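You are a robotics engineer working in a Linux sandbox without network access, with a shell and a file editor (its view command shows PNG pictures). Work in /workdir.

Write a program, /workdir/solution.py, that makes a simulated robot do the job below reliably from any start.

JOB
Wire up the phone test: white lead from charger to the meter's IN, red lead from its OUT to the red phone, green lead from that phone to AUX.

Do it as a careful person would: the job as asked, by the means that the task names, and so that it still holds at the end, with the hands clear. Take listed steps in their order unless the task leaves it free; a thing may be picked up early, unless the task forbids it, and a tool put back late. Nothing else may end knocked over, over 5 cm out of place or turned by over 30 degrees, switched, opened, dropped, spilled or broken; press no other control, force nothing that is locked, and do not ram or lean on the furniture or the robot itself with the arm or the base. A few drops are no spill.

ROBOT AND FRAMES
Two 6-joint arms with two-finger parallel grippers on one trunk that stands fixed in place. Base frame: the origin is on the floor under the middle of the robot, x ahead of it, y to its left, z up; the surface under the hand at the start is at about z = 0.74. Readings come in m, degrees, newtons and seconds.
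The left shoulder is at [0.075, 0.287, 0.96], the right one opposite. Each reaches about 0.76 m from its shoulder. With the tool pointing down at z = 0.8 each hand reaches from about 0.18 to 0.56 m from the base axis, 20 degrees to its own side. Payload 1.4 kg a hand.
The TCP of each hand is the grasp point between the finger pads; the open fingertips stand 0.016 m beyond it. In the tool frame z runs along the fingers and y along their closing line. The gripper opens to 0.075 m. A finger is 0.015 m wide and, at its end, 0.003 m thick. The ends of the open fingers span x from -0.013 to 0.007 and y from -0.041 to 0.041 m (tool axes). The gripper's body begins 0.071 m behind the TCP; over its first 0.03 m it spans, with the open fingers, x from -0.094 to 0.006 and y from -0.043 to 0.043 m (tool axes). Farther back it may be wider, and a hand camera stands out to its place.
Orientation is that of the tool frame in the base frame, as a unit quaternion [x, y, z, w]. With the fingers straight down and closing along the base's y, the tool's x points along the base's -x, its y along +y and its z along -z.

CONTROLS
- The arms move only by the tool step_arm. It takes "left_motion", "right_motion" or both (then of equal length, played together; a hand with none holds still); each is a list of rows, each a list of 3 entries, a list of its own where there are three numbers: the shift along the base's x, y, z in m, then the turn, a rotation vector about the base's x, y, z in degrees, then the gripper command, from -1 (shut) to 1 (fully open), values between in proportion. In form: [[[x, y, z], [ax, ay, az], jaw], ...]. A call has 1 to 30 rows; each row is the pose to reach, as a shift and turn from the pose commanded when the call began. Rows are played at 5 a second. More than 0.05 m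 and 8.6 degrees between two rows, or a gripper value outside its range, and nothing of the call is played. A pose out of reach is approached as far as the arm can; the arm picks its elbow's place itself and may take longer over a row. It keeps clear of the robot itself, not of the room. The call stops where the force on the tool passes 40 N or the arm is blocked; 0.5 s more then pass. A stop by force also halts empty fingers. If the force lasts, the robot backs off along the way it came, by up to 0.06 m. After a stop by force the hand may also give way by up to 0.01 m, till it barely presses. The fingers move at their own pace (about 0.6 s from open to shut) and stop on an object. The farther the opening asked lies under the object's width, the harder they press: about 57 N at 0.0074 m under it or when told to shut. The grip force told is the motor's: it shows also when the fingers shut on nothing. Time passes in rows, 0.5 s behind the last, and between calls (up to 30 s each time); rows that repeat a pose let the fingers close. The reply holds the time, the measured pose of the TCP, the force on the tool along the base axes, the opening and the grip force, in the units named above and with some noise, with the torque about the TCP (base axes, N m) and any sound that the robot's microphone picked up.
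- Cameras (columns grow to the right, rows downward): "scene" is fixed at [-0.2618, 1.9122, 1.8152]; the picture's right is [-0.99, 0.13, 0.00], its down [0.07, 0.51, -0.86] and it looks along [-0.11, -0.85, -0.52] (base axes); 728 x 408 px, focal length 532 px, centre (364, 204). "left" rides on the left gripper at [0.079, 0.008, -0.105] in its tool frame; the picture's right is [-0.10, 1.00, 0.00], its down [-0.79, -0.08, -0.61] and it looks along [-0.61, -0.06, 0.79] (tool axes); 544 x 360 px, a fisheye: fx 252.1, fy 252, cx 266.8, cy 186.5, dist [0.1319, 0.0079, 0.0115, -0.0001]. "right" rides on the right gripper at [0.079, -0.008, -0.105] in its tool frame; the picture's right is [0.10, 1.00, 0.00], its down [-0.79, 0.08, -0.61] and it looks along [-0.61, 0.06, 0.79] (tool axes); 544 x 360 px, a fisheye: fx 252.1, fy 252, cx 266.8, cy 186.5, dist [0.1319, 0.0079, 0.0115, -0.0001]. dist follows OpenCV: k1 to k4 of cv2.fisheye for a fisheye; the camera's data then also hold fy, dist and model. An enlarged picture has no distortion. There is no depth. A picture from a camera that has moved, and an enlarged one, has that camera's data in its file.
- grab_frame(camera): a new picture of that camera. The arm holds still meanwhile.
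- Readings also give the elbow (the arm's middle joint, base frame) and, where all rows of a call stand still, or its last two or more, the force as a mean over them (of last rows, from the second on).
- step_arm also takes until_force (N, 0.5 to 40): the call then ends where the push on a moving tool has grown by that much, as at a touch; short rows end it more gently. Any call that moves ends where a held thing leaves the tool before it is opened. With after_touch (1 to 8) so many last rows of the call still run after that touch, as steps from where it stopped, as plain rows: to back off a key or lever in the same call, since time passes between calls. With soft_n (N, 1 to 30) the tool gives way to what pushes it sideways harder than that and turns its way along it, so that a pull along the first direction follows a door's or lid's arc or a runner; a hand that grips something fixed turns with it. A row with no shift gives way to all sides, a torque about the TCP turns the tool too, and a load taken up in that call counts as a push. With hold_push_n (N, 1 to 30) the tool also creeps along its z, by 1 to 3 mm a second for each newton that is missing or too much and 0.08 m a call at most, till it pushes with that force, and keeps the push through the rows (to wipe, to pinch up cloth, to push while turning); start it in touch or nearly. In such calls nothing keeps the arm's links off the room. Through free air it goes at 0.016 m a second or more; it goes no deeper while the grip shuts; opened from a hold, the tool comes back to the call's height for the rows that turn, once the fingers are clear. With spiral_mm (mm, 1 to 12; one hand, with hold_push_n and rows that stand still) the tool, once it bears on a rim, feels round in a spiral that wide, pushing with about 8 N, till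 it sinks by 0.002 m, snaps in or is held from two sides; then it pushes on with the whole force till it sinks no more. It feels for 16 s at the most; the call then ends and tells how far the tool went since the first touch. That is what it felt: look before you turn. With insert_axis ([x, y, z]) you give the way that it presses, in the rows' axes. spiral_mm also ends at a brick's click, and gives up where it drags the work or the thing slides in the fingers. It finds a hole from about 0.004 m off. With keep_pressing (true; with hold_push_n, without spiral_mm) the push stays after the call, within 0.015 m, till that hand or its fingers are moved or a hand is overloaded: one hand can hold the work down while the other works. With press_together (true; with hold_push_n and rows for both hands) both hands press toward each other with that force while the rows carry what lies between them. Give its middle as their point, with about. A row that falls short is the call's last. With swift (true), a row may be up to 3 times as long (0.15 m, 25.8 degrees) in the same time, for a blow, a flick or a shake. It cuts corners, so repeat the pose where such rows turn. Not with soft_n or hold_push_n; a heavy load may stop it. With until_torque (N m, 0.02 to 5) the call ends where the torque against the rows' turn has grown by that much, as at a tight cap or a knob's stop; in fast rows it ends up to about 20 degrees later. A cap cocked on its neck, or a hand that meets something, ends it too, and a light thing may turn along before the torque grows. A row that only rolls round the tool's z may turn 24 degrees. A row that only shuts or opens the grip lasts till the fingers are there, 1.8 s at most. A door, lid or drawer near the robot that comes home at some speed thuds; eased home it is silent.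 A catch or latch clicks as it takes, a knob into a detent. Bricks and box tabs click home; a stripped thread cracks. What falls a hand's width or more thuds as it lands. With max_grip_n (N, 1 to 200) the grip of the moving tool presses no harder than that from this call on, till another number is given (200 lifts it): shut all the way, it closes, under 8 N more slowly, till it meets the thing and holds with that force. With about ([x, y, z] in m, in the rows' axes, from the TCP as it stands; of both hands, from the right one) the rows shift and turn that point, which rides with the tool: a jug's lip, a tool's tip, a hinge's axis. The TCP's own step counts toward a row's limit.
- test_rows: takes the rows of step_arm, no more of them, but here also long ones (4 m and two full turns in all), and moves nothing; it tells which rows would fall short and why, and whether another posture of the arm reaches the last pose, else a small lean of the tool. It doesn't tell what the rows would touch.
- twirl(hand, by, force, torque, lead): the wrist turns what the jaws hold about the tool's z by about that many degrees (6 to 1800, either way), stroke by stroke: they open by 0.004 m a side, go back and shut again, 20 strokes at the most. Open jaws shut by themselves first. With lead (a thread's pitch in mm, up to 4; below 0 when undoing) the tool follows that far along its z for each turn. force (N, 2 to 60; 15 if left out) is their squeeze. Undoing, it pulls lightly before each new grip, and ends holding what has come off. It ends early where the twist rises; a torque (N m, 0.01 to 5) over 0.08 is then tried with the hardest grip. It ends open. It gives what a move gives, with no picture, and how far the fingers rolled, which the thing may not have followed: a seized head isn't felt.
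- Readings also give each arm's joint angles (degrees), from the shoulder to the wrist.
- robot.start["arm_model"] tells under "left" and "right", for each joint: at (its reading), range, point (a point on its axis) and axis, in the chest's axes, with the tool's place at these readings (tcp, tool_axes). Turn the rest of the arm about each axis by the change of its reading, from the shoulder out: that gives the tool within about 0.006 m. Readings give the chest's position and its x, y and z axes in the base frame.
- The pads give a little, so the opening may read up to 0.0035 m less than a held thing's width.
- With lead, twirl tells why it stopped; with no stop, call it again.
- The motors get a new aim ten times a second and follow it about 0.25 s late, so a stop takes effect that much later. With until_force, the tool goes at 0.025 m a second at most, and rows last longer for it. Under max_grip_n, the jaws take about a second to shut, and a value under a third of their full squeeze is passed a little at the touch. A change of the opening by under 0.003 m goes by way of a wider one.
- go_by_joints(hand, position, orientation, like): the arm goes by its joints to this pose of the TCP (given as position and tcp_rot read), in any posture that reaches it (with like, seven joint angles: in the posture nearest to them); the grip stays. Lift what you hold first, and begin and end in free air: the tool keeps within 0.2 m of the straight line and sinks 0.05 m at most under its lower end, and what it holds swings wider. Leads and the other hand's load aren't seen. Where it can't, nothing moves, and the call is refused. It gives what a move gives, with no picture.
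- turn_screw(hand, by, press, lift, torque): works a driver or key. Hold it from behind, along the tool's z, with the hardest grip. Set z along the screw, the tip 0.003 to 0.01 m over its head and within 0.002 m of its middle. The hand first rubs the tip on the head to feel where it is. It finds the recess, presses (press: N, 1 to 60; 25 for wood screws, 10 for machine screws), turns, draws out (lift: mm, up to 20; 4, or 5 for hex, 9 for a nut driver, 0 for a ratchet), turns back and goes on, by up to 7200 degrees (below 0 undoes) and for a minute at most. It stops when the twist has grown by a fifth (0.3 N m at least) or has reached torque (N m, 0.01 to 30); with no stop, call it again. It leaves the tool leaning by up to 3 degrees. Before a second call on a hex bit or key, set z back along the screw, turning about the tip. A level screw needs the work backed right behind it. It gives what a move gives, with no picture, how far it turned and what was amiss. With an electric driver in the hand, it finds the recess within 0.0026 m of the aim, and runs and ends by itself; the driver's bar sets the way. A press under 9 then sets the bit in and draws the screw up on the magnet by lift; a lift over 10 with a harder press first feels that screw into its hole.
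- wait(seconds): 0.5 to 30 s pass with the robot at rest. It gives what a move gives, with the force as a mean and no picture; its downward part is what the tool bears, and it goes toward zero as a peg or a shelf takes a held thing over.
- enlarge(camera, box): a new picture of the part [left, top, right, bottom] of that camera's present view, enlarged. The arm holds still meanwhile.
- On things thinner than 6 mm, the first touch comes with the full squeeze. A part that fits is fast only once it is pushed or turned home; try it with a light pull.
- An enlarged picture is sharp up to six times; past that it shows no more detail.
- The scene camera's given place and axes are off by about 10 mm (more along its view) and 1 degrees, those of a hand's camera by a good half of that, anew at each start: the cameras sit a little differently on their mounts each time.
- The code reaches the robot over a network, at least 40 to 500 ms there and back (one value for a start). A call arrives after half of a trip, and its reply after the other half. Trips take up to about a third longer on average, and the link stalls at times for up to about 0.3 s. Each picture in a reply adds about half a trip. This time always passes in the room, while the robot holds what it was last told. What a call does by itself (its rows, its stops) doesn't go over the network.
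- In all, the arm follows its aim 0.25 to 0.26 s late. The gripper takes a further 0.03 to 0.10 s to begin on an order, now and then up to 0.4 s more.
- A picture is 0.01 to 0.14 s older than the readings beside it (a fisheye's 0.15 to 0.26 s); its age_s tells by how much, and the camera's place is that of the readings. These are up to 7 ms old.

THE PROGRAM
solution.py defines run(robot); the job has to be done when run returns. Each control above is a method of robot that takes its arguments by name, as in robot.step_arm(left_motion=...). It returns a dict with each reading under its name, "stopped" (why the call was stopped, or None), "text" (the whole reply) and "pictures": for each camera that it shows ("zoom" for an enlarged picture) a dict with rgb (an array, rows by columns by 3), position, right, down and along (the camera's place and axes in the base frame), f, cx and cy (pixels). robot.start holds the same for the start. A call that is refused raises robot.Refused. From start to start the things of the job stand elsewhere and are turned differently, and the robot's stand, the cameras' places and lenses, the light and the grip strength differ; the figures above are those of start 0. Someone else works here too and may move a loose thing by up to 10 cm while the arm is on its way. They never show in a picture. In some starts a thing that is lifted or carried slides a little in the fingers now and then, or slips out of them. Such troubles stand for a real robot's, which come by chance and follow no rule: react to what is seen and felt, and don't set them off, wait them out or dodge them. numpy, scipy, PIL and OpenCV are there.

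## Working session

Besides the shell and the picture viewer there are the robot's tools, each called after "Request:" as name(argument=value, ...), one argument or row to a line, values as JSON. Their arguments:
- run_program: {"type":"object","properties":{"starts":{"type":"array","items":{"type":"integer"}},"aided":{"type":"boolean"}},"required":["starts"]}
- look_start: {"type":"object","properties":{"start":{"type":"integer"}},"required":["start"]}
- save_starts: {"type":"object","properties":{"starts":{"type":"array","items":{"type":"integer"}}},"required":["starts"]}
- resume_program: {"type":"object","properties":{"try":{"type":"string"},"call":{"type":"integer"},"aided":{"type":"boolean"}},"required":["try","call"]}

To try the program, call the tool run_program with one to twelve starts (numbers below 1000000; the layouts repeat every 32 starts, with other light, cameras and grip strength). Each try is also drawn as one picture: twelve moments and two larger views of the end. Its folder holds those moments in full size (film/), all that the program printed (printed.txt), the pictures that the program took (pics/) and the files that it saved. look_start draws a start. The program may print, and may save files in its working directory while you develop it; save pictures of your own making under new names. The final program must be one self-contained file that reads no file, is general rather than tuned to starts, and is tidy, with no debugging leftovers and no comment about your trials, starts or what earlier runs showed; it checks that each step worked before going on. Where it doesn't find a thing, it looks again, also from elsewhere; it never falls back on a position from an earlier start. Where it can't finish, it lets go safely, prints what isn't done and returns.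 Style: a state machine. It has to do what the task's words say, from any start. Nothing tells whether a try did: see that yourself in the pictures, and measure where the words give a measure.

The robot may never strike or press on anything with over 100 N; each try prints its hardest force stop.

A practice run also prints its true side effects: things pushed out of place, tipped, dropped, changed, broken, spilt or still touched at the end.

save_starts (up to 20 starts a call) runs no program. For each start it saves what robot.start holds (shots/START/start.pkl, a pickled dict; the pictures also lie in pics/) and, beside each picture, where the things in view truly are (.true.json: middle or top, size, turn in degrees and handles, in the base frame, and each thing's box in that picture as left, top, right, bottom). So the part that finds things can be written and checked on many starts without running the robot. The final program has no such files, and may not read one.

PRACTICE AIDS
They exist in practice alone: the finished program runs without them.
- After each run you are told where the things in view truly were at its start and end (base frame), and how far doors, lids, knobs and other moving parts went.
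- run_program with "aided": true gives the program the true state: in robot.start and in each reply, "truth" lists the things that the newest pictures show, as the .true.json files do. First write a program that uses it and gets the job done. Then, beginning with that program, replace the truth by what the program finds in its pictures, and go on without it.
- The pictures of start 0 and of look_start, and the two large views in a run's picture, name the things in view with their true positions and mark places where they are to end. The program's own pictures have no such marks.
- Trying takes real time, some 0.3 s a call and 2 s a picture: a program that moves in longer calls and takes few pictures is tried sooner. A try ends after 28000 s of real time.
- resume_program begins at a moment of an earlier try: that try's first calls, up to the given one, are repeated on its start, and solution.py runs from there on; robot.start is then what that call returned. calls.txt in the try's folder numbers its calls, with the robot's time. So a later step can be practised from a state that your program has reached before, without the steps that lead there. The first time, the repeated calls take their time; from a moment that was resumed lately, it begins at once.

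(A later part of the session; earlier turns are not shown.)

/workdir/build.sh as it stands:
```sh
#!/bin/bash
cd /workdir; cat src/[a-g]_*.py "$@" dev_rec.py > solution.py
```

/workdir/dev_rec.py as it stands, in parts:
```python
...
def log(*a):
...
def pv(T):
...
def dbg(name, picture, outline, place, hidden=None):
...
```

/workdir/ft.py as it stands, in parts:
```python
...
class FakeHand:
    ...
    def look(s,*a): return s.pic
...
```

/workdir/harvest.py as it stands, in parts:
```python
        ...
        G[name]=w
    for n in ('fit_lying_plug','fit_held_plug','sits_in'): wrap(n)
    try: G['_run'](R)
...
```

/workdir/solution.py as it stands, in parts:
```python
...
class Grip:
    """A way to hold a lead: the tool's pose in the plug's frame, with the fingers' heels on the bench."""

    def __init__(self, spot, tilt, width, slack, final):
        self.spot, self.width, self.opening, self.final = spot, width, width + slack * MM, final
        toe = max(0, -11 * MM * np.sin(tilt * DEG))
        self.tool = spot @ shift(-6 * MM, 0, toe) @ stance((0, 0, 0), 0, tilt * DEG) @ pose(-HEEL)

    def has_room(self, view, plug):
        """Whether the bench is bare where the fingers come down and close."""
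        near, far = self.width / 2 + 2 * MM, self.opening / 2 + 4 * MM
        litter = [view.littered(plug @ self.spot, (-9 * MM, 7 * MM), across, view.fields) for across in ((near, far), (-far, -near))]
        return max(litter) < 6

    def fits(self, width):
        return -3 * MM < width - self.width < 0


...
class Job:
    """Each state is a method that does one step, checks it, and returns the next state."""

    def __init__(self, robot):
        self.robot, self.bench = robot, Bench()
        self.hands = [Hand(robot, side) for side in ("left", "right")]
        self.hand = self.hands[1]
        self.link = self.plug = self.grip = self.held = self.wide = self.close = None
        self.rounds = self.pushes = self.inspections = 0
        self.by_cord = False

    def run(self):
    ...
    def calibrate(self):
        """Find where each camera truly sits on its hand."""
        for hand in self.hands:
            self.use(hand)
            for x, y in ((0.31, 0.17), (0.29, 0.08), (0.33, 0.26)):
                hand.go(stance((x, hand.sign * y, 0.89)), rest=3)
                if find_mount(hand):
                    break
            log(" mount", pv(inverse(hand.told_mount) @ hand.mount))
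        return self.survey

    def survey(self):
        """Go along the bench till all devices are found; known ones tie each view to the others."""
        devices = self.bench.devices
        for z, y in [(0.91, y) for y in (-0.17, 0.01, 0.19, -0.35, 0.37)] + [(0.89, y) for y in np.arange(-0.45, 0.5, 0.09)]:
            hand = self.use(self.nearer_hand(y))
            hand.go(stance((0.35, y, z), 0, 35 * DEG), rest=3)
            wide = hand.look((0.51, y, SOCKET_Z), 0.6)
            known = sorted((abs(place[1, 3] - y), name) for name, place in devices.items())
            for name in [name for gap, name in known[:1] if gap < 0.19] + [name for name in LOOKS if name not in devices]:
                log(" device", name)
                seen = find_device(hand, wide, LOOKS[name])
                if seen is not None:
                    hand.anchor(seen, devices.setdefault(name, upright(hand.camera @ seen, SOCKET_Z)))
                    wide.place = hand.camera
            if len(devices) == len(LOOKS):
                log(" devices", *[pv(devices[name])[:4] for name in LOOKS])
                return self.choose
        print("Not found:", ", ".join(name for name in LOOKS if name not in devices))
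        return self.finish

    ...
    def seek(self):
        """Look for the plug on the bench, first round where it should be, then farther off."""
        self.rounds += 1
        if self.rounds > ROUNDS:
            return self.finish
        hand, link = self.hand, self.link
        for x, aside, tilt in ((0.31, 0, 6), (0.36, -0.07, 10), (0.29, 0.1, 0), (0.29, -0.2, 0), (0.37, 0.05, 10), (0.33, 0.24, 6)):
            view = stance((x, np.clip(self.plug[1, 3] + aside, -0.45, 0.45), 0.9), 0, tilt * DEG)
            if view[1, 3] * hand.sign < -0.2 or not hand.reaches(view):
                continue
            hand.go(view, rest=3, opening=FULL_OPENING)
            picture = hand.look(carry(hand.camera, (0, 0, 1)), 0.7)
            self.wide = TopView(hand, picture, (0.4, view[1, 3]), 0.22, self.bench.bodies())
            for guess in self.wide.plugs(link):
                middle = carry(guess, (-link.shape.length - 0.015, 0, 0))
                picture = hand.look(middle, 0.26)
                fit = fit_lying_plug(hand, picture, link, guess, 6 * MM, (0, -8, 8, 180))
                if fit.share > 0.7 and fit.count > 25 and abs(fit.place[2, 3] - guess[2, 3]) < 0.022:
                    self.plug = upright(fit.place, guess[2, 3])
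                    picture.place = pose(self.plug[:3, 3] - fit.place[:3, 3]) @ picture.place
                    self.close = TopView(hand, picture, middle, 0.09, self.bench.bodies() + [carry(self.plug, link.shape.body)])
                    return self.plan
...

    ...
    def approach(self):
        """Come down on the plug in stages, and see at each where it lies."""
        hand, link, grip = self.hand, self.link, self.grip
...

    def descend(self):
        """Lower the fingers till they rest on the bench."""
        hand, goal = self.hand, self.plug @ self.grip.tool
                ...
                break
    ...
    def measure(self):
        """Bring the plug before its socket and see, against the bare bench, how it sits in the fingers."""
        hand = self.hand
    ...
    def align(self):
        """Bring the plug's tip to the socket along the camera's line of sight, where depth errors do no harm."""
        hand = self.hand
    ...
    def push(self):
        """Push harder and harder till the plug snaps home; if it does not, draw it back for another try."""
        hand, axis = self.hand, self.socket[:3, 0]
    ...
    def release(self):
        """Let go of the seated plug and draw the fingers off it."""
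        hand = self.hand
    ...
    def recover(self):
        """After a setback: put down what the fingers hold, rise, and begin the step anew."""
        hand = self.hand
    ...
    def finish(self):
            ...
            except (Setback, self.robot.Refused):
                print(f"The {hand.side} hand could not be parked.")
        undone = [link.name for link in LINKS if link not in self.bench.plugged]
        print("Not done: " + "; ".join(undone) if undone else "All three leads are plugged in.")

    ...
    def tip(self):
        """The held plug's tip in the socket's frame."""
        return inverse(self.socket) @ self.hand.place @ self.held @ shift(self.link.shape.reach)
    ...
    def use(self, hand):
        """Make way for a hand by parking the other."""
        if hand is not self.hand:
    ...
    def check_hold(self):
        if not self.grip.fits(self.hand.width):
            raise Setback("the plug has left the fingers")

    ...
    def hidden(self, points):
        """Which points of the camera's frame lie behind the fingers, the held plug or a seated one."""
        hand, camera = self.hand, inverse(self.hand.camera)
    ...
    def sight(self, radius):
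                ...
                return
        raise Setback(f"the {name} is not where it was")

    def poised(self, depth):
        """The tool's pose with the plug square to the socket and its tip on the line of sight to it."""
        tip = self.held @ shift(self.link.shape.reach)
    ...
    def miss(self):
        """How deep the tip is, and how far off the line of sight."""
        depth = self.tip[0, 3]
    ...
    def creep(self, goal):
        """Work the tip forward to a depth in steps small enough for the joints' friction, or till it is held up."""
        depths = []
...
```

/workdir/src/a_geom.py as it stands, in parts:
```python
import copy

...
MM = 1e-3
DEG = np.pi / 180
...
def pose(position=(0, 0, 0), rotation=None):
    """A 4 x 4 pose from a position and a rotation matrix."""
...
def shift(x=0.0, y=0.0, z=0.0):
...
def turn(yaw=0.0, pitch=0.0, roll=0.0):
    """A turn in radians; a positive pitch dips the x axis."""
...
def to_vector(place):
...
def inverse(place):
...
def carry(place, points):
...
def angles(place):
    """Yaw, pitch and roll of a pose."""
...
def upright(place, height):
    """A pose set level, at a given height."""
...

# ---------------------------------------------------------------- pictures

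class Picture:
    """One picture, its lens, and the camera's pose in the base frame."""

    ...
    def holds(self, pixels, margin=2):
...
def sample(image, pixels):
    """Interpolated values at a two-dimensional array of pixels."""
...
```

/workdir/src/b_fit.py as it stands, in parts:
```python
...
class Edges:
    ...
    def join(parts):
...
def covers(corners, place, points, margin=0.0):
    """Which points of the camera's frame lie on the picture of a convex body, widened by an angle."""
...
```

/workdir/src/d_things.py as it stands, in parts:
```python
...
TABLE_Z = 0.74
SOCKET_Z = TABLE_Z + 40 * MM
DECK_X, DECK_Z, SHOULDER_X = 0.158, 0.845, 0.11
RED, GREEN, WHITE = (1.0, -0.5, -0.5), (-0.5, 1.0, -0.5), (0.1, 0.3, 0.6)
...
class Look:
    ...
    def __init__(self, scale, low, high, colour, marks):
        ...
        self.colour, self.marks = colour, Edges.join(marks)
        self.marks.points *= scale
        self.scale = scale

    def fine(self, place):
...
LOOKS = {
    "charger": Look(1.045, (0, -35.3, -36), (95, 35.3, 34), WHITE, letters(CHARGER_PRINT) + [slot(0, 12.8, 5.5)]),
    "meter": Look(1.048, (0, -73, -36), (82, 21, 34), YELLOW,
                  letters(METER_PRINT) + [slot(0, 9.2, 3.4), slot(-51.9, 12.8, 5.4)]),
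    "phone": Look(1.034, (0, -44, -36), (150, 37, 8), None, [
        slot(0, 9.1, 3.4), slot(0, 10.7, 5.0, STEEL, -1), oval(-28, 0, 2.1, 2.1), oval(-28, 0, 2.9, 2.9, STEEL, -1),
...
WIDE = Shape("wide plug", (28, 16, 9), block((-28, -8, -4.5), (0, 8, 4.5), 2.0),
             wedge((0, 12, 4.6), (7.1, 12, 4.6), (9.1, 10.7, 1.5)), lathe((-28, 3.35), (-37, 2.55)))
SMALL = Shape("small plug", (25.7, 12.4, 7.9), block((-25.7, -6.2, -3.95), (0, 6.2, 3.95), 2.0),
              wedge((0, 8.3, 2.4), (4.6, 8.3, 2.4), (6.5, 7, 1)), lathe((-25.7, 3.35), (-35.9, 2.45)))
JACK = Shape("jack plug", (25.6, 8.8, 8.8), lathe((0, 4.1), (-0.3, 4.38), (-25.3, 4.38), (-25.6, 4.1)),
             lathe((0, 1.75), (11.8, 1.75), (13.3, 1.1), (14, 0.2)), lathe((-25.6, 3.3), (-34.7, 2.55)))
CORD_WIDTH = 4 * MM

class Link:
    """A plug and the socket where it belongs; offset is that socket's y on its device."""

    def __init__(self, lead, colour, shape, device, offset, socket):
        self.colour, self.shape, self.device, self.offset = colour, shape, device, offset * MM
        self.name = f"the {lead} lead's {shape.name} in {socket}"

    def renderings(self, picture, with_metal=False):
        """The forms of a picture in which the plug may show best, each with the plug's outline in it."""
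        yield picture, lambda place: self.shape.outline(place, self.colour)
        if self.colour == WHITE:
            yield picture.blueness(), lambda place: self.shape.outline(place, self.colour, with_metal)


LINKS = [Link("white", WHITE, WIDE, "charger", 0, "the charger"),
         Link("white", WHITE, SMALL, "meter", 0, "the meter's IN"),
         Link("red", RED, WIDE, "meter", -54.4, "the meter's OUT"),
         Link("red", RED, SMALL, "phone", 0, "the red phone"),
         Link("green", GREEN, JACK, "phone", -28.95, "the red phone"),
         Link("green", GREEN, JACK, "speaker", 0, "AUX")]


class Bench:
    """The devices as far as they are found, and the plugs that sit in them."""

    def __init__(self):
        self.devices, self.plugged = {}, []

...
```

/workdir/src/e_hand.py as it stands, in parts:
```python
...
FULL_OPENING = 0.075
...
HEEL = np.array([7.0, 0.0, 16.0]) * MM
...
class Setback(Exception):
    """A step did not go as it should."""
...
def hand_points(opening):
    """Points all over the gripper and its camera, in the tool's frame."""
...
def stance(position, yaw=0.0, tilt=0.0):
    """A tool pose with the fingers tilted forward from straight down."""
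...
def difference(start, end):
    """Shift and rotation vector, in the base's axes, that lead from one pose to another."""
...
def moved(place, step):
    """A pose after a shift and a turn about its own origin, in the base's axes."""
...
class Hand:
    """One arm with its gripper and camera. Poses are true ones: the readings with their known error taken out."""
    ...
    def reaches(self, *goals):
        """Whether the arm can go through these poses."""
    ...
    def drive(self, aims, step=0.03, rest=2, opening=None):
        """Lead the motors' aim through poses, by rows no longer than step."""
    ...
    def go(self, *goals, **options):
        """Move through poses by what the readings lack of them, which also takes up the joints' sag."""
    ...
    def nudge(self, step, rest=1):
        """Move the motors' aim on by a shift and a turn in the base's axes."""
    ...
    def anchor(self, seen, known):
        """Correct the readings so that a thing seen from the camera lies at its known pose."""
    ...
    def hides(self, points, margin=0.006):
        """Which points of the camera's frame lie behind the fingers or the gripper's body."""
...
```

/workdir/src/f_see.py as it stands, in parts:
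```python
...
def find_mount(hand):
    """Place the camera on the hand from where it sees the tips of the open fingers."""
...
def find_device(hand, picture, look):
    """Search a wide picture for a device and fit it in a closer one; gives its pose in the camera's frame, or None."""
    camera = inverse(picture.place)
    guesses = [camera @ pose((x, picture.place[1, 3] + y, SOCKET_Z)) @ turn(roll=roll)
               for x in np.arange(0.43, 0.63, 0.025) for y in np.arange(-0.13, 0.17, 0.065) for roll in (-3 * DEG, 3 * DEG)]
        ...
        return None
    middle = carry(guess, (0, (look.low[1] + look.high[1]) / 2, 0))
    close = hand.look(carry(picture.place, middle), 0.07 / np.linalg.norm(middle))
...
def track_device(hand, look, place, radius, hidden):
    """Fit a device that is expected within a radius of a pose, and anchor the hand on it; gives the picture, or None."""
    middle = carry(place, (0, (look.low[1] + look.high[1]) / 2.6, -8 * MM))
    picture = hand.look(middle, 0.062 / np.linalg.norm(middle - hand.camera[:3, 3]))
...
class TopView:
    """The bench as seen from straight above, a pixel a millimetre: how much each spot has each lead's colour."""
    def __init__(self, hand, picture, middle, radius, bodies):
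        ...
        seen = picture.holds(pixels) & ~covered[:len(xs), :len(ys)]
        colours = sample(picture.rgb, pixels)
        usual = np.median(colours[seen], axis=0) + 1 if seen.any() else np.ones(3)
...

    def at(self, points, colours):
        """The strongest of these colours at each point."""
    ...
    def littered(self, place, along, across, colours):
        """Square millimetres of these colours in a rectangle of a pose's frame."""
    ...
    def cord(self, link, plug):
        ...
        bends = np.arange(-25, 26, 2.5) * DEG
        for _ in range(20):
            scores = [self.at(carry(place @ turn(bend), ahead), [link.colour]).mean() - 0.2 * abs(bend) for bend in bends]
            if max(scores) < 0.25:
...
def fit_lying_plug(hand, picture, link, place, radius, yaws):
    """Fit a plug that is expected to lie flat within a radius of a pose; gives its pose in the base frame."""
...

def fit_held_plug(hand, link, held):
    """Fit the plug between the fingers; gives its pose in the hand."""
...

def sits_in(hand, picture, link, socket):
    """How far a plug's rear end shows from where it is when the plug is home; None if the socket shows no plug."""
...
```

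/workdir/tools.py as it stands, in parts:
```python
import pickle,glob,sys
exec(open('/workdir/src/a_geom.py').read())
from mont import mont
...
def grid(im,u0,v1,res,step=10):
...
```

```bash
cd /workdir && python - <<'EOF'
p='src/a_geom.py'; s=open(p).read()
s=s.replace('''

# ---------------------------------------------------------------- pictures
''','''

def level_match(points, targets):
    """The level turn and shift that best bring points onto their targets."""
    points, targets = np.array(points) * (1, 1, 0), np.array(targets) * (1, 1, 0)
    before, after = ((cloud - cloud.mean(axis=0)) @ (1, 1j, 0) for cloud in (points, targets))
    return pose(targets.mean(axis=0)) @ turn(np.angle(np.vdot(before, after))) @ pose(-points.mean(axis=0))


# ---------------------------------------------------------------- pictures
''')
open(p,'w').write(s)

p='src/d_things.py'; s=open(p).read()
a=s.index('class Link:'); b=s.index('    def renderings')
s=s[:a]+'''class Link:
    """A plug and its socket, at an offset along its device. Beside that socket's y lies the plug's berth on the bench:
    the least, best and greatest y from where it can be picked up without touching what is plugged in before it."""

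    def __init__(self, lead, colour, shape, device, offset, berth, socket):
        self.colour, self.shape, self.device = colour, shape, device
        self.offset, self.berth = offset * MM, np.array(berth) * MM
        self.name = f"the {lead} lead's {shape.name} in {socket}"

    @property
    def earlier(self):
        return LINKS[:LINKS.index(self)]

    @property
    def partner(self):
        return LINKS[LINKS.index(self) ^ 1]

    @property
    def side(self):
        """1 for the left end of a lead, -1 for its right end."""
        return -1 if self.partner in self.earlier else 1

    @property
    def other_colours(self):
        return {WHITE, RED, GREEN} - {self.colour}

'''+s[b:]
a=s.index('LINKS = [')
s=s[:a]+'''LINKS = [Link("white", WHITE, WIDE, "charger", 0, (-60, 0, 60), "the charger"),
         Link("white", WHITE, SMALL, "meter", 0, (-30, 10, 65), "the meter's IN"),
         Link("red", RED, WIDE, "meter", -54.4, (-75, -20, 10), "the meter's OUT"),
         Link("red", RED, SMALL, "phone", 0, (-35, 5, 55), "the red phone"),
         Link("green", GREEN, JACK, "phone", -28.95, (-85, -35, -12), "the red phone"),
         Link("green", GREEN, JACK, "speaker", 0, (-90, -20, 50), "AUX")]


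class Bench:
    """The devices as far as they are found, and the plugs that sit in them."""

    def __init__(self):
        self.devices, self.plugged = {}, []

    def socket(self, link):
        return self.devices[link.device] @ shift(y=link.offset)

    def berth(self, link):
        """Where a plug best lies before it is plugged in."""
        return self.socket(link) @ shift(-0.08, link.berth[1], TABLE_Z + link.shape.height / 2 - SOCKET_Z)

    def front(self, y):
        """The x of the row of faces at a given y."""
        places = sorted((place[1, 3], place[0, 3]) for place in self.devices.values())
        return np.interp(y, *zip(*places))

    def nearest(self, y):
        """The names of the devices, by their distance from a given y."""
        return sorted(self.devices, key=lambda name: abs(carry(self.devices[name], LOOKS[name].middle)[1] - y))

    def bodies(self):
        """Corners of the convex things that stand over the bench."""
        return ([carry(place, LOOKS[name].corners) for name, place in self.devices.items()]
                + [carry(self.socket(link), part) for link in self.plugged for part in (link.shape.body, link.shape.sleeve)])

    def clear(self, points, margin, to_come=()):
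        """Whether points keep off the devices, the plugs in them with their hanging cords, and the robot's own body."""
        boxes = [(place, LOOKS[name].low, LOOKS[name].high) for name, place in self.devices.items()]
        boxes += [(self.socket(link), np.array([-95, -6, -40]) * MM, np.array([0, 6, 4]) * MM) for link in [*self.plugged, *to_come]]
        boxes += [(np.eye(4), -np.ones(3), np.array(high)) for high in ((DECK_X, 1, DECK_Z), (SHOULDER_X, 1, 1))]
        for place, low, high in boxes:
            local = carry(inverse(place), points)
            if np.all((local > low - margin) & (local < high + margin), axis=1).any():
                return False
        return True
'''
s=s.replace('''        self.marks.points *= scale
        self.scale = scale
''','''        self.marks.points *= scale
        self.middle = np.array([0, (self.low[1] + self.high[1]) / 2, 0])
''')
open(p,'w').write(s)

p='src/f_see.py'; s=open(p).read()
s=s.replace("middle = carry(guess, (0, (look.low[1] + look.high[1]) / 2, 0))","middle = carry(guess, look.middle)")
s=s.replace("middle = carry(place, (0, (look.low[1] + look.high[1]) / 2.6, -8 * MM))","middle = carry(place, 0.77 * look.middle - (0, 0, 8 * MM))")
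a=s.index('        camera = inverse(picture.place)\n        points = carry(camera, self.grid)'); b=s.index('        colours = sample(picture.rgb, pixels)')
s=s[:a]+'''        self.camera = inverse(picture.place)
        pixels = picture.pixels(carry(self.camera, self.grid))
        seen = picture.holds(pixels) & ~self.where(hand.hides) & ~np.any([self.behind(body) for body in bodies], axis=0)
'''+s[b:]
s=s.replace('''    def at(self, points, colours):''','''    def where(self, test):
        """A test on points of the camera's frame, made at every other spot and spread over all."""
        points = carry(self.camera, self.grid[::2, ::2])
        found = test(points.reshape(-1, 3)).reshape(points.shape[:2])
        return found.repeat(2, axis=0).repeat(2, axis=1)[:self.grid.shape[0], :self.grid.shape[1]]

    def behind(self, body):
        return self.where(lambda points: covers(body, self.camera, points, 0.004))

    def erase(self, body):
        keep = ~self.behind(body)
        self.fields = {colour: field * keep for colour, field in self.fields.items()}

    def at(self, points, colours):''')
s=s.replace("        for _ in range(20):\n            scores = [self.at","        for _ in range(26):\n            scores = [self.at")
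s=s.replace('''def fit_held_plug(''','''def confirm_plug(hand, link, guess):
    """Take a close look at what seems to be a link's plug; gives its pose on the bench, or None."""
    middle = carry(guess, (-link.shape.length / 2, 0, 0))
    picture = hand.look(middle, 0.15)
    fit = fit_lying_plug(hand, picture, link, guess, 6 * MM, (0, -8, 8, 180))
    if fit.share < 0.7 or fit.count < 25 or abs(fit.place[2, 3] - guess[2, 3]) > 0.025:
        return None
    if fit.share < 0.95 and link.partner.shape is not link.shape:
        if fit_lying_plug(hand, picture, link.partner, guess, 6 * MM, (0, -8, 8, 180)).share > fit.share:
            return None
    ray = fit.place[:3, 3] - picture.place[:3, 3]
    return upright(pose(ray * (guess[2, 3] - fit.place[2, 3]) / ray[2]) @ fit.place, guess[2, 3])


def fit_held_plug(''')
s=s.replace("def sits_in(","def seat_error(")
open(p,'w').write(s)
EOF
sed -i "s/'sits_in'/'seat_error'/" harvest.py
cat > src/g_job.py <<'EOF'


# ---------------------------------------------------------------- ways to take hold

CARRY_Z = TABLE_Z + 0.07


class Grip:
    """A way to hold a lead: the tool's pose in the plug's frame, with the fingers' heels on the bench."""

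    def __init__(self, spot, tilt, width, slack, plugs_in=False):
        self.spot, self.width, self.opening, self.plugs_in = spot, width, width + slack * MM, plugs_in
        self.on_cord = width == CORD_WIDTH
        self.squeeze = CORD_WIDTH - 1.8 * MM if self.on_cord else 0
        toe = max(0, -11 * MM * np.sin(tilt * DEG))
        self.tool = spot @ shift(-6 * MM, 0, toe) @ stance((0, 0, 0), 0, tilt * DEG) @ pose(-HEEL)

    def has_room(self, view, plug):
        """Whether the bench is bare where the fingers come down and close."""
        near, far = self.width / 2 + 2 * MM, self.opening / 2 + 4 * MM
        litter = [view.littered(plug @ self.spot, (-9 * MM, 7 * MM), across, view.fields) for across in ((near, far), (-far, -near))]
        return max(litter) < 6

    def fits(self, width):
        return width < CORD_WIDTH + MM if self.on_cord else -2.5 * MM < width - self.width < 0


def body_spot(shape):
    return shift(10 * MM - shape.length, 0, -shape.height / 2)


def plugging_grips(shape):
    """Grips on a plug's body that lean back far enough to plug it in."""
    return [Grip(body_spot(shape), tilt, shape.width, slack, True) for slack in (15, 9) for tilt in (33, 40, 29)]


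def moving_grips(shape):
    """Grips on a plug's body that only serve to lay it elsewhere."""
    return [Grip(body_spot(shape) @ turn(yaw), tilt, shape.width, slack)
            for slack in (15, 9) for yaw in (0, np.pi) for tilt in (27, 15, 2, -10)]


def cord_grips(shape, cord):
    """Grips on the cord behind a plug that cannot be reached itself."""
    return [Grip(place @ shift(z=-shape.height / 2) @ turn(yaw), tilt, CORD_WIDTH, 13)
            for tilts in ((15, 2, -10), (25, 35)) for place in cord for yaw in (0, np.pi) for tilt in tilts]


# ---------------------------------------------------------------- the state machine

ROUNDS, LAYING_ROUNDS, LAYING_MOVES, INSPECTIONS = 10, 4, 16, 4
VIEWS = ((0.30, 0, 0.96, 10), (0.36, -0.06, 0.93, 14), (0.29, 0.1, 0.93, 0), (0.29, -0.18, 0.93, 2),
         (0.38, 0.06, 0.92, 14), (0.31, 0.24, 0.95, 8))
PUSHES = (5, 9, 13, 16, 19, 22, 25, 28, 31)
AIM_OFFSETS = np.array([(0, 0, 0), (0, 0, 0), (0, 0, 0.9), (0, 0, -0.9), (0, 0.9, 0), (0, -0.9, 0)]) * MM


class Job:
    """Each state is a method that does one step, checks it, and returns the next state.

    First every plug that lies awkwardly is moved to its berth; then the plugs are put in, in the order of LINKS."""

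    def __init__(self, robot):
        self.robot, self.bench = robot, Bench()
        self.hands = [Hand(robot, side) for side in ("left", "right")]
        self.hand = self.hands[1]
        self.link = self.plug = self.grip = self.held = self.view = None
        self.last_seen, self.delays, self.untidy = {}, {}, []
        self.rounds = self.pushes = self.moves = self.inspections = 0
        self.stirred, self.by_cord = True, False

    def run(self):
        state = self.calibrate
        while state is not None:
            log(state.__name__.upper())
            try:
                state = state()
            except (Setback, self.robot.Refused) as setback:
                log("SETBACK", setback)
                state = self.recover

    # ------------------------------------------------------------ states: finding things

    def calibrate(self):
        """Find where each camera truly sits on its hand."""
        for hand in self.hands:
            self.use(hand)
            for x, y in ((0.31, 0.17), (0.29, 0.08), (0.33, 0.26)):
                hand.go(stance((x, hand.sign * y, 0.89)), rest=3)
                if find_mount(hand):
                    break
            log(" mount", pv(inverse(hand.told_mount) @ hand.mount))
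        return self.survey

    def survey(self):
        """Go along the bench till all devices are found; known ones tie each view to the others."""
        devices, sightings = self.bench.devices, []
        for z, y in [(0.91, y) for y in (-0.17, 0.01, 0.19, -0.35, 0.37)] + [(0.89, y) for y in np.arange(-0.45, 0.5, 0.09)]:
            hand = self.use(self.nearer_hand(y))
            hand.go(stance((0.35, y, z), 0, 35 * DEG), rest=3)
            wide = hand.look((0.51, y, SOCKET_Z), 0.6)
            known = [name for name in self.bench.nearest(y)[:1] if abs(devices[name][1, 3] - y) < 0.19]
            for name in known + [name for name in LOOKS if name not in devices]:
                log(" device", name)
                seen = find_device(hand, wide, LOOKS[name])
                if seen is not None:
                    hand.anchor(seen, devices.setdefault(name, upright(hand.camera @ seen, SOCKET_Z)))
                    wide.place = hand.camera
                    sightings.append((hand, hand.place, hand.read))
            if len(devices) == len(LOOKS):
                frame = level_match(*zip(*((place[:3, 3], read[:3, 3]) for _, place, read in sightings)))
                devices.update({name: frame @ place for name, place in devices.items()})
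                for hand, place, read in sightings:
                    hand.error = inverse(read) @ frame @ place
                log(" devices", *[pv(devices[name])[:4] for name in LOOKS], pv(frame)[:4])
                return self.choose
        print("Not found:", ", ".join(name for name in LOOKS if name not in devices))
        return self.finish

    def choose(self):
        """Take up the next plug to lay ready or, when all lie ready, the first connection that is still open."""
        if self.stirred and not self.untidy:
            self.untidy, self.stirred = LINKS[::-1], False
        if self.moves >= LAYING_MOVES:
            self.untidy = []
        waiting = self.untidy or [link for link in LINKS if link not in self.bench.plugged]
        if not waiting:
            return self.inspect
        self.link, self.rounds, self.by_cord = waiting[0], 0, False
        self.use(self.socket_hand)
        log("LAY" if self.untidy else "LINK", LINKS.index(self.link), self.link.name)
        return self.seek

    def seek(self):
        """Look for the plug on the bench, first round where it should be, then farther off."""
        hand, link = self.hand, self.link
        self.rounds += 1
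        if self.untidy and self.rounds > LAYING_ROUNDS:
            self.untidy.remove(link)
            return self.choose
        if self.rounds > ROUNDS:
            return self.finish
        twins = link.shape is link.partner.shape and link.partner not in self.bench.plugged
        middle = self.last_seen.get(link, self.bench.berth(link))[1, 3] - 0.04 * link.side * twins
        for x, aside, z, tilt in VIEWS:
            view = stance((x, np.clip(middle + aside, -0.45, 0.45), z), 0, tilt * DEG)
            if view[1, 3] * hand.sign < -0.2 or not hand.reaches(view):
                continue
            hand.go(view, rest=3, opening=FULL_OPENING)
            for name in self.bench.nearest(view[1, 3])[:2]:
                if track_device(hand, LOOKS[name], self.bench.devices[name], 0.03, self.hidden) is not None:
                    break
            self.view = TopView(hand, hand.look(carry(hand.camera, (0, 0, 1)), 0.7), (0.4, view[1, 3]), 0.23, self.bench.bodies())
            plugs = (confirm_plug(hand, link, guess) for guess in self.view.plugs(link))
            found = list(islice((plug for plug in plugs if plug is not None), 1 + twins))
            if len(found) > (twins and self.rounds < 3):
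                self.plug = self.last_seen[link] = max(found, key=lambda plug: plug[1, 3] * link.side)
                self.view.erase(carry(self.plug, link.shape.body))
                log(" FOUND", LINKS.index(link), pv(self.plug)[[0, 1, 3]], pv(inverse(self.socket) @ self.plug)[:2])
                return self.review if self.untidy else self.plan
        self.use(self.other_hand)
        return self.seek

    # ------------------------------------------------------------ states: deciding

    def review(self):
        """Leave a plug that lies ready. Move one that does not, but let others go first while they are in its way."""
        link, shape, delay = self.link, self.link.shape, self.delays.get(self.link, 0)
        aside = (inverse(self.socket) @ self.plug)[1, 3]
        half = shape.width / 2 + 10 * MM
        bare = self.view.littered(self.plug, (-shape.length - 5 * MM, shape.reach), (-half, half), link.other_colours) < 10
        ready = link.berth[0] < aside < link.berth[2] and bare and self.first_grip(plugging_grips(shape), to_come=link.earlier)
        if ready or delay > 2:
            log(" ready", delay)
            self.untidy.remove(link)
            return self.choose
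        taken = self.view.littered(self.bench.berth(link), (-0.1, 0.015), (-0.025, 0.025), link.other_colours) > 40
        crossing = (aside - link.berth[1]) * link.side > 0.045 and link.partner in self.untidy
        grips = [] if self.by_cord else plugging_grips(shape) + moving_grips(shape)
        if self.by_cord or delay > 1:
            grips += cord_grips(shape, self.cord())
        self.grip = self.first_grip(grips) or (self.first_grip(grips, careful=False) if delay > 1 else None)
        log(" review", delay, "bare", bare, "taken", taken, "crossing", crossing, "grip", self.grip is not None)
        if self.grip is not None and not (taken and delay < 1) and not (crossing and delay < 2):
            return self.approach
        if delay > 1 and self.rounds < 2:
            self.use(self.other_hand)
            return self.seek
        self.delays[link] = delay + 1
        self.untidy = self.untidy[1:] + [link]
        return self.choose

    def plan(self):
        """Choose a grip to plug in with; failing that, one with which to move the plug to its berth."""
        shape = self.link.shape
        grips = [] if self.by_cord else plugging_grips(shape) * (self.hand is self.socket_hand) + moving_grips(shape)
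        grips += cord_grips(shape, self.cord())
        self.grip = self.first_grip(grips) or self.first_grip(grips, careful=False)
        if self.grip is not None:
            return self.approach
        self.by_cord = False
        self.use(self.other_hand)
        return self.seek

    # ------------------------------------------------------------ states: picking up and laying down

    def approach(self):
        """Come down on the plug in stages, and see at each where it lies."""
        hand, grip = self.hand, self.grip
        log(" grip", grip.plugs_in, grip.opening * 1e3, pv(grip.spot)[[0, 1, 3]], pv(grip.tool)[4])
        self.by_cord = False
        hand.go(*(shift(z=z) @ self.plug @ grip.tool for z in (0.1, 0.07)), opening=grip.opening + 0.025, rest=3)
        if not self.spot_plug(0.02):
            return self.withdraw
        hand.go(*(shift(z=z) @ self.plug @ grip.tool for z in (0.06, 0.015)), opening=grip.opening, step=0.012, rest=3)
        if not self.spot_plug(0.008) and not grip.on_cord:
            return self.withdraw
        return self.descend

    def descend(self):
        """Lower the fingers till they rest on the bench."""
        hand, goal = self.hand, self.plug @ self.grip.tool
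        for _ in range(24):
            miss = difference(hand.place, goal)
            aside, height = np.linalg.norm(miss[:2]), -miss[2]
            step = 0.6 * miss
            step[2] = -np.clip(0.4 * height, 0.8 * MM, 3 * MM) if aside < 1.5 * MM or height < 7 * MM or height > 13 * MM else 0
            hand.nudge(step, rest=2)
            log("  down", difference(goal, hand.place)[:3] * 1e3, hand.force)
            if hand.force[2] > (5.5 if height < 6 * MM else 9) or height < -4 * MM:
                break
        log(" TABLE", self.link.shape.name, difference(goal, hand.place)[:3] * 1e3, hand.force)
        if hand.place[2, 3] - goal[2, 3] > 4.5 * MM:
            self.by_cord = not self.grip.on_cord
            return self.withdraw
        return self.grasp

    def grasp(self):
        """Shut the fingers, and draw what they hold clear of the devices."""
        hand, grip = self.hand, self.grip
        hand.grip(grip.squeeze)
        log(" width", hand.width * 1e3)
        if not grip.fits(hand.width):
            self.by_cord = hand.width > CORD_WIDTH and not grip.on_cord
            hand.grip(grip.opening)
            return self.withdraw
        self.held, self.pushes = inverse(grip.tool), 0
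        plugging = grip.plugs_in and not self.untidy
        back = np.clip(self.plug[0, 3] + 0.045 - self.bench.front(self.plug[1, 3]), 0, 0.15)
        back = min(back, max(0, hand.camera[0, 3] - DECK_X - 0.04))
        steps = ((0, 0, 0.01), (-back, 0, 0.014), (-back, 0, CARRY_Z - TABLE_Z if plugging else self.lift))
        hand.go(*(pose(step) @ hand.place for step in steps), step=0.012)
        return self.measure if plugging else self.lay_down

    def lay_down(self):
        """Lay the plug on a bare spot as near its berth as may be, pointing at the devices."""
        hand, link, berth = self.hand, self.link, self.bench.berth(self.link)
        spots = [berth @ shift(x, y) for x in np.arange(-0.03, 0.065, 0.015) for y in np.arange(-0.15, 0.155, 0.01)]

        def cost(spot):
            aside = (inverse(self.socket) @ spot)[1, 3]
            litter = self.view.littered(spot, (-0.04, 0.015), (-0.024, 0.024), link.other_colours)
            outside = not link.berth[0] + 0.012 < aside < link.berth[2] - 0.012
            return np.linalg.norm(spot[:2, 3] - berth[:2, 3]) + min(litter * 0.5 * MM, 0.05) + 0.1 * outside

        place = upright(hand.place @ self.held, berth[2, 3])
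        for spot, part in product(sorted(spots, key=cost), (1,) if self.grip.on_cord else (0, 0.35, 0.7, 1)):
            goal = shift(z=3 * MM) @ spot @ turn(part * angles(inverse(spot) @ place)[0]) @ inverse(self.held)
            above = pose((0.012 * (not self.grip.on_cord), 0, self.lift)) @ goal
            if self.bench.clear(carry(goal, hand_points(self.grip.opening)), 7 * MM) and hand.reaches(above, goal):
                hand.go(above, step=0.015, rest=1)
                place = upright(goal @ self.held, berth[2, 3])
                break
        log(" lay", pv(place)[[0, 1, 3]], pv(inverse(self.socket) @ place)[:2])
        hand.go(shift(z=3 * MM) @ place @ inverse(self.held), step=0.006)
        self.last_seen[link] = place
        self.let_go(self.grip.opening)
        self.rise()
        if not self.untidy:
            self.use(self.socket_hand)
            return self.seek
        self.moves += 1
        self.untidy, self.delays, self.stirred = self.untidy[1:] + [link], {}, True
        return self.choose

    # ------------------------------------------------------------ states: plugging in

    def measure(self):
        """Bring the plug before its socket and see, against the bare bench, how it sits in the fingers."""
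        hand = self.hand
        for aside in (0, -0.025, 0.025):
            place = self.socket @ shift(-0.1, aside, CARRY_Z - SOCKET_Z) @ turn(pitch=22 * DEG)
            hand.go(place @ inverse(self.held), step=0.02, rest=3)
            self.check_hold()
            fit = fit_held_plug(hand, self.link, self.held)
            slid = to_vector(self.grip.tool @ fit.place)
            log(" held", fit.share, fit.count, pv(self.grip.tool @ fit.place), hand.width * 1e3)
            if fit.share > 0.8 and fit.count > 18:
                self.held = fit.place
                seated = carry(self.socket @ inverse(self.held), hand_points(hand.width))
                return self.align if self.bench.clear(seated, 0) and abs(slid[4]) < 10 * DEG else self.lay_down
        return self.lay_down

    def align(self):
        """Bring the plug's tip to the socket along the camera's line of sight, where depth errors do no harm."""
        hand = self.hand
        for depth, radius in ((-0.045, 0.025), (-0.016, 0.008)):
            hand.go(self.poised(depth), step=0.015, rest=3)
            self.sight(radius)
        for depth, tolerance in ((-7 * MM, 1.5 * MM), (-3 * MM, 0.8 * MM)):
            for _ in range(3):
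                self.creep(depth, tolerance)
                self.sight(3 * MM)
                log(" aligned", np.array(self.miss()) * 1e3, pv(self.tip))
                if self.miss()[1] < tolerance + 0.7 * MM:
                    break
        self.check_hold()
        self.creep(1.0 * MM, 0.8 * MM)
        log(" touch", pv(self.tip), hand.force)
        return self.push

    def push(self):
        """Push harder and harder till the plug snaps home; if it does not, draw it back for another try."""
        hand, axis = self.hand, self.socket[:3, 0]
        base, start = hand.aim, hand.read[:3, 3]

        def press(force):
            lead = np.clip((hand.read[:3, 3] - start) @ axis, 0, 0.03)
            spring = hand.spring((self.socket @ self.tip)[:3, 3], axis * force)
            hand.drive([moved(pose(axis * lead) @ base, spring)], step=0.004)
            log("  press", force, lead * 1e3, pv(self.tip), hand.force, hand.heard)

        hand.heard = ""
        for force in PUSHES:
            press(force)
            if "snap" in hand.heard:
                break
            if force > 15:
                self.sight(8 * MM)
                log(" under", force, pv(self.tip))
                if self.tip[0, 3] < 1.5 * MM:
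                    break
        for eased in (force / 2, 0, -3, 0):
            press(eased)
        self.sight(8 * MM)
        self.check_hold()
        log(" PUSHED", LINKS.index(self.link), force, hand.heard, pv(self.tip), self.link.shape.reach * 1e3)
        if "snap" in hand.heard and self.tip[0, 3] > self.link.shape.reach - 6 * MM:
            return self.release
        for force in (-4, -8, -12, -16):
            if self.tip[0, 3] > -3 * MM:
                press(force)
        hand.go(self.poised(-0.04), step=0.008)
        self.pushes += 1
        return self.measure if self.pushes < len(AIM_OFFSETS) else self.lay_down

    def release(self):
        """Let go of the seated plug and draw the fingers off it."""
        self.bench.plugged.append(self.link)
        self.let_go(self.link.shape.width + 9 * MM)
        self.hand.go(pose((-0.008, 0, 0.02)) @ self.hand.place, step=0.008, rest=0)
        self.rise()
        return self.choose

    def inspect(self):
        """Look at every socket once more; a plug that has come loose or out is done again."""
        self.inspections += 1
        if self.inspections > INSPECTIONS:
            return self.finish
        for self.link in LINKS:
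            hand, name, errors = self.use(self.socket_hand), self.link.device, []
            for aside in (-0.015, 0.025):
                hand.go(stance(carry(self.socket, (-0.09, aside, 0.085)), 0, 24 * DEG), rest=3, opening=FULL_OPENING)
                self.sight(0.025)
                picture = self.sight(4 * MM)
                errors.append(seat_error(hand, picture, self.link, self.socket))
                if errors[-1] is not None and errors[-1] < 3 * MM:
                    break
            else:
                log(" OUT", self.link.name, errors)
                self.bench.plugged.remove(self.link)
                return self.choose if errors == [None, None] else self.regrip
        return self.finish

    def regrip(self):
        """Take hold of a plug that hangs loose in its socket."""
        hand, shape = self.hand, self.link.shape
        self.grip = Grip(body_spot(shape), 33, shape.width, 10, True)
        goal = self.socket @ shift(-2 * MM) @ self.grip.tool
        for z in (0.05, 0.018):
            hand.go(shift(z=z) @ goal, step=0.012, rest=3, opening=self.grip.opening)
            self.sight(0.015)
        for _ in range(12):
            miss = difference(hand.place, goal)
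            if np.linalg.norm(miss[:3]) < 1.5 * MM:
                break
            miss[2] = max(miss[2], -6 * MM)
            hand.nudge(0.6 * miss)
        hand.grip(0)
        self.held, self.pushes, self.rounds = inverse(self.grip.tool), 0, 0
        self.check_hold()
        return self.push

    # ------------------------------------------------------------ states: getting out of the way

    def withdraw(self):
        self.rise()
        return self.seek

    def recover(self):
        """After a setback: put down what the fingers hold, rise, and begin the step anew."""
        hand = self.hand
        moves = [lambda: hand.go(pose((-0.012, 0, 0.006)) @ hand.place, step=0.006)]
        if self.held is not None and hand.width > CORD_WIDTH:
            moves.append(lambda: hand.go(pose((min(hand.place[0, 3], 0.38), hand.place[1, 3], TABLE_Z + 0.022), hand.place[:3, :3]), step=0.01))
        for move in moves + [lambda: self.let_go(max(hand.opening, 0.025)), self.rise]:
            try:
                move()
            except (Setback, self.robot.Refused):
                pass
        if self.link is None:
            self.rounds += 1
            return self.calibrate if self.rounds < 3 else self.finish
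        return self.choose if self.link in self.bench.plugged else self.seek

    def finish(self):
        for hand in self.hands:
            try:
                self.park(hand)
            except (Setback, self.robot.Refused):
                print(f"The {hand.side} hand could not be parked.")
        undone = [link.name for link in LINKS if link not in self.bench.plugged]
        print("Not done: " + "; ".join(undone) if undone else "All three leads are plugged in.")

    # ------------------------------------------------------------ helpers

    @property
    def socket(self):
        return self.bench.socket(self.link)

    @property
    def tip(self):
        """The held plug's tip in the socket's frame."""
        return inverse(self.socket) @ self.hand.place @ self.held @ shift(self.link.shape.reach)

    @property
    def lift(self):
        """How high a lead is raised to move it over the bench."""
        return 0.012 if self.grip.on_cord else CARRY_Z - TABLE_Z if self.bench.plugged else 0.03

    @property
    def socket_hand(self):
        return self.nearer_hand(self.socket[1, 3])

    @property
    def other_hand(self):
        return self.hands[self.hand is self.hands[0]]

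    def nearer_hand(self, y):
        return self.hands[int(y < 0)]

    def use(self, hand):
        """Make way for a hand by parking the other."""
        if hand is not self.hand:
            self.park(self.hand)
            self.hand = hand
        return hand

    def park(self, hand):
        above = shift(z=max(0, 0.9 - hand.place[2, 3])) @ hand.place
        hand.go(above, stance((0.30, hand.sign * 0.38, 1.0), 0, 15 * DEG), step=0.04, rest=1)

    def rise(self):
        hand = self.hand
        hand.go(shift(z=max(0, 0.87 - hand.place[2, 3])) @ hand.place, step=0.02, rest=0)

    def let_go(self, opening):
        self.held = None
        self.hand.grip(opening)

    def check_hold(self):
        if not self.grip.fits(self.hand.width):
            raise Setback("the plug has left the fingers")

    def cord(self):
        """Poses along the plug's cord in the plug's frame; only near ones if a tug could reach the lead's seated end."""
        places = [inverse(self.plug) @ place for place in self.view.cord(self.link, self.plug)]
        dbg("top", self.view, [self.plug @ place for place in places], self.plug)
        return places[:14] if self.link.partner in self.bench.plugged else places

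    def first_grip(self, grips, careful=True, to_come=()):
        """The first grip that the arm can take without touching anything; a careful one also needs a bare bench."""
        for grip in grips:
            goal = self.plug @ grip.tool
            if ((not careful or grip.has_room(self.view, self.plug))
                    and self.bench.clear(carry(goal, hand_points(grip.opening)), 7 * MM, to_come)
                    and self.hand.reaches(shift(z=0.1) @ goal, goal)):
                return grip
        return None

    def spot_plug(self, radius):
        """See the lying plug again from close by, and anchor the hand on it."""
        hand, link = self.hand, self.link
        middle = carry(self.plug, (-link.shape.length / 2, 0, 0))
        picture = hand.look(middle, (radius + 0.022) / np.linalg.norm(middle - hand.camera[:3, 3]))
        fit = fit_lying_plug(hand, picture, link, self.plug, radius, (0, -5, 5))
        if fit.share < 0.65 or fit.count < 20:
            return False
        log("  spot", pv(inverse(self.plug) @ fit.place)[:4])
        known = pose(self.plug[:3, 3], fit.place[:3, :3])
        hand.anchor(inverse(picture.place) @ fit.place, known)
        self.plug = upright(known, known[2, 3])
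        return True

    def hidden(self, points):
        """Which points of the camera's frame lie behind the fingers, the held plug or a seated one."""
        hand, camera = self.hand, inverse(self.hand.camera)
        plugs = [(link.shape, camera @ self.bench.socket(link)) for link in self.bench.plugged]
        if self.held is not None:
            plugs.append((self.link.shape, inverse(hand.mount) @ self.held))
        return np.any([hand.hides(points)] + [covers(part, place, points, 0.005) for shape, place in plugs
                                              for part in (shape.body, shape.sleeve, shape.cord)], axis=0)

    def sight(self, radius):
        """Anchor the hand on the device that it is working at; gives the picture."""
        name = self.link.device
        for widened in (radius, radius + 0.02):
            picture = track_device(self.hand, LOOKS[name], self.bench.devices[name], widened, self.hidden)
            if picture is not None:
                return picture
        raise Setback(f"the {name} is not where it was")

    def poised(self, depth):
        """The tool's pose with the plug square to the socket and its tip on the line of sight to it."""
        tip = self.held @ shift(self.link.shape.reach)
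        camera = (inverse(tip) @ self.hand.mount)[:3, 3]
        return self.socket @ pose(camera * depth / camera[0] + AIM_OFFSETS[self.pushes % len(AIM_OFFSETS)]) @ inverse(tip)

    def miss(self):
        """How deep the tip is, and how far off the line of sight."""
        depth = self.tip[0, 3]
        wanted = inverse(self.socket) @ self.poised(depth) @ self.held @ shift(self.link.shape.reach)
        return depth, np.linalg.norm(wanted[:3, 3] - self.tip[:3, 3])

    def creep(self, goal, tolerance):
        """Work the tip forward to a depth in steps small enough for the joints' friction, or till it is held up."""
        depths = []
        for _ in range(16):
            depth, off = self.miss()
            left = goal - depth
            if left < 1 * MM and off < tolerance:
                return
            step = 0.6 * difference(self.hand.place, self.poised(min(depth, goal + 1.5 * MM)))
            if left >= 1 * MM and off < tolerance + 0.4 * max(0, -depth - 2.5 * MM):
                depths.append(depth)
                if goal > 0 and len(depths) > 3 and depth - depths[-4] < 0.5 * MM:
                    return
                step += difference(self.poised(depth), self.poised(depth + np.clip(0.4 * left, 1 * MM, 3 * MM)))
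            self.hand.nudge(step)
            log("   creep", np.array(self.miss()) * 1e3, pv(self.tip), self.hand.force)


def run(robot):
    Job(robot).run()
EOF
sed -i 's/^import copy$/import copy\nfrom itertools import islice, product/' src/a_geom.py
cat > x_look.py <<'EOF'


_review = Job.review
def review(self):
    self.delays[self.link] = 0
    self.approach = None
    self.cord()
    n = len(self.untidy); link = self.link
    _review(self)
    self.untidy = [l for l in self.untidy if l is not link]
    if self.grip is not None: log(' would', self.grip.plugs_in, self.grip.opening * 1e3, pv(self.grip.tool)[4])
    self.grip = None
    return self.choose if self.untidy else None
Job.review = review
Job.plan = lambda self: None
EOF
./build.sh x_look.py && python -c "import solution"
```

```text
(no output)
```

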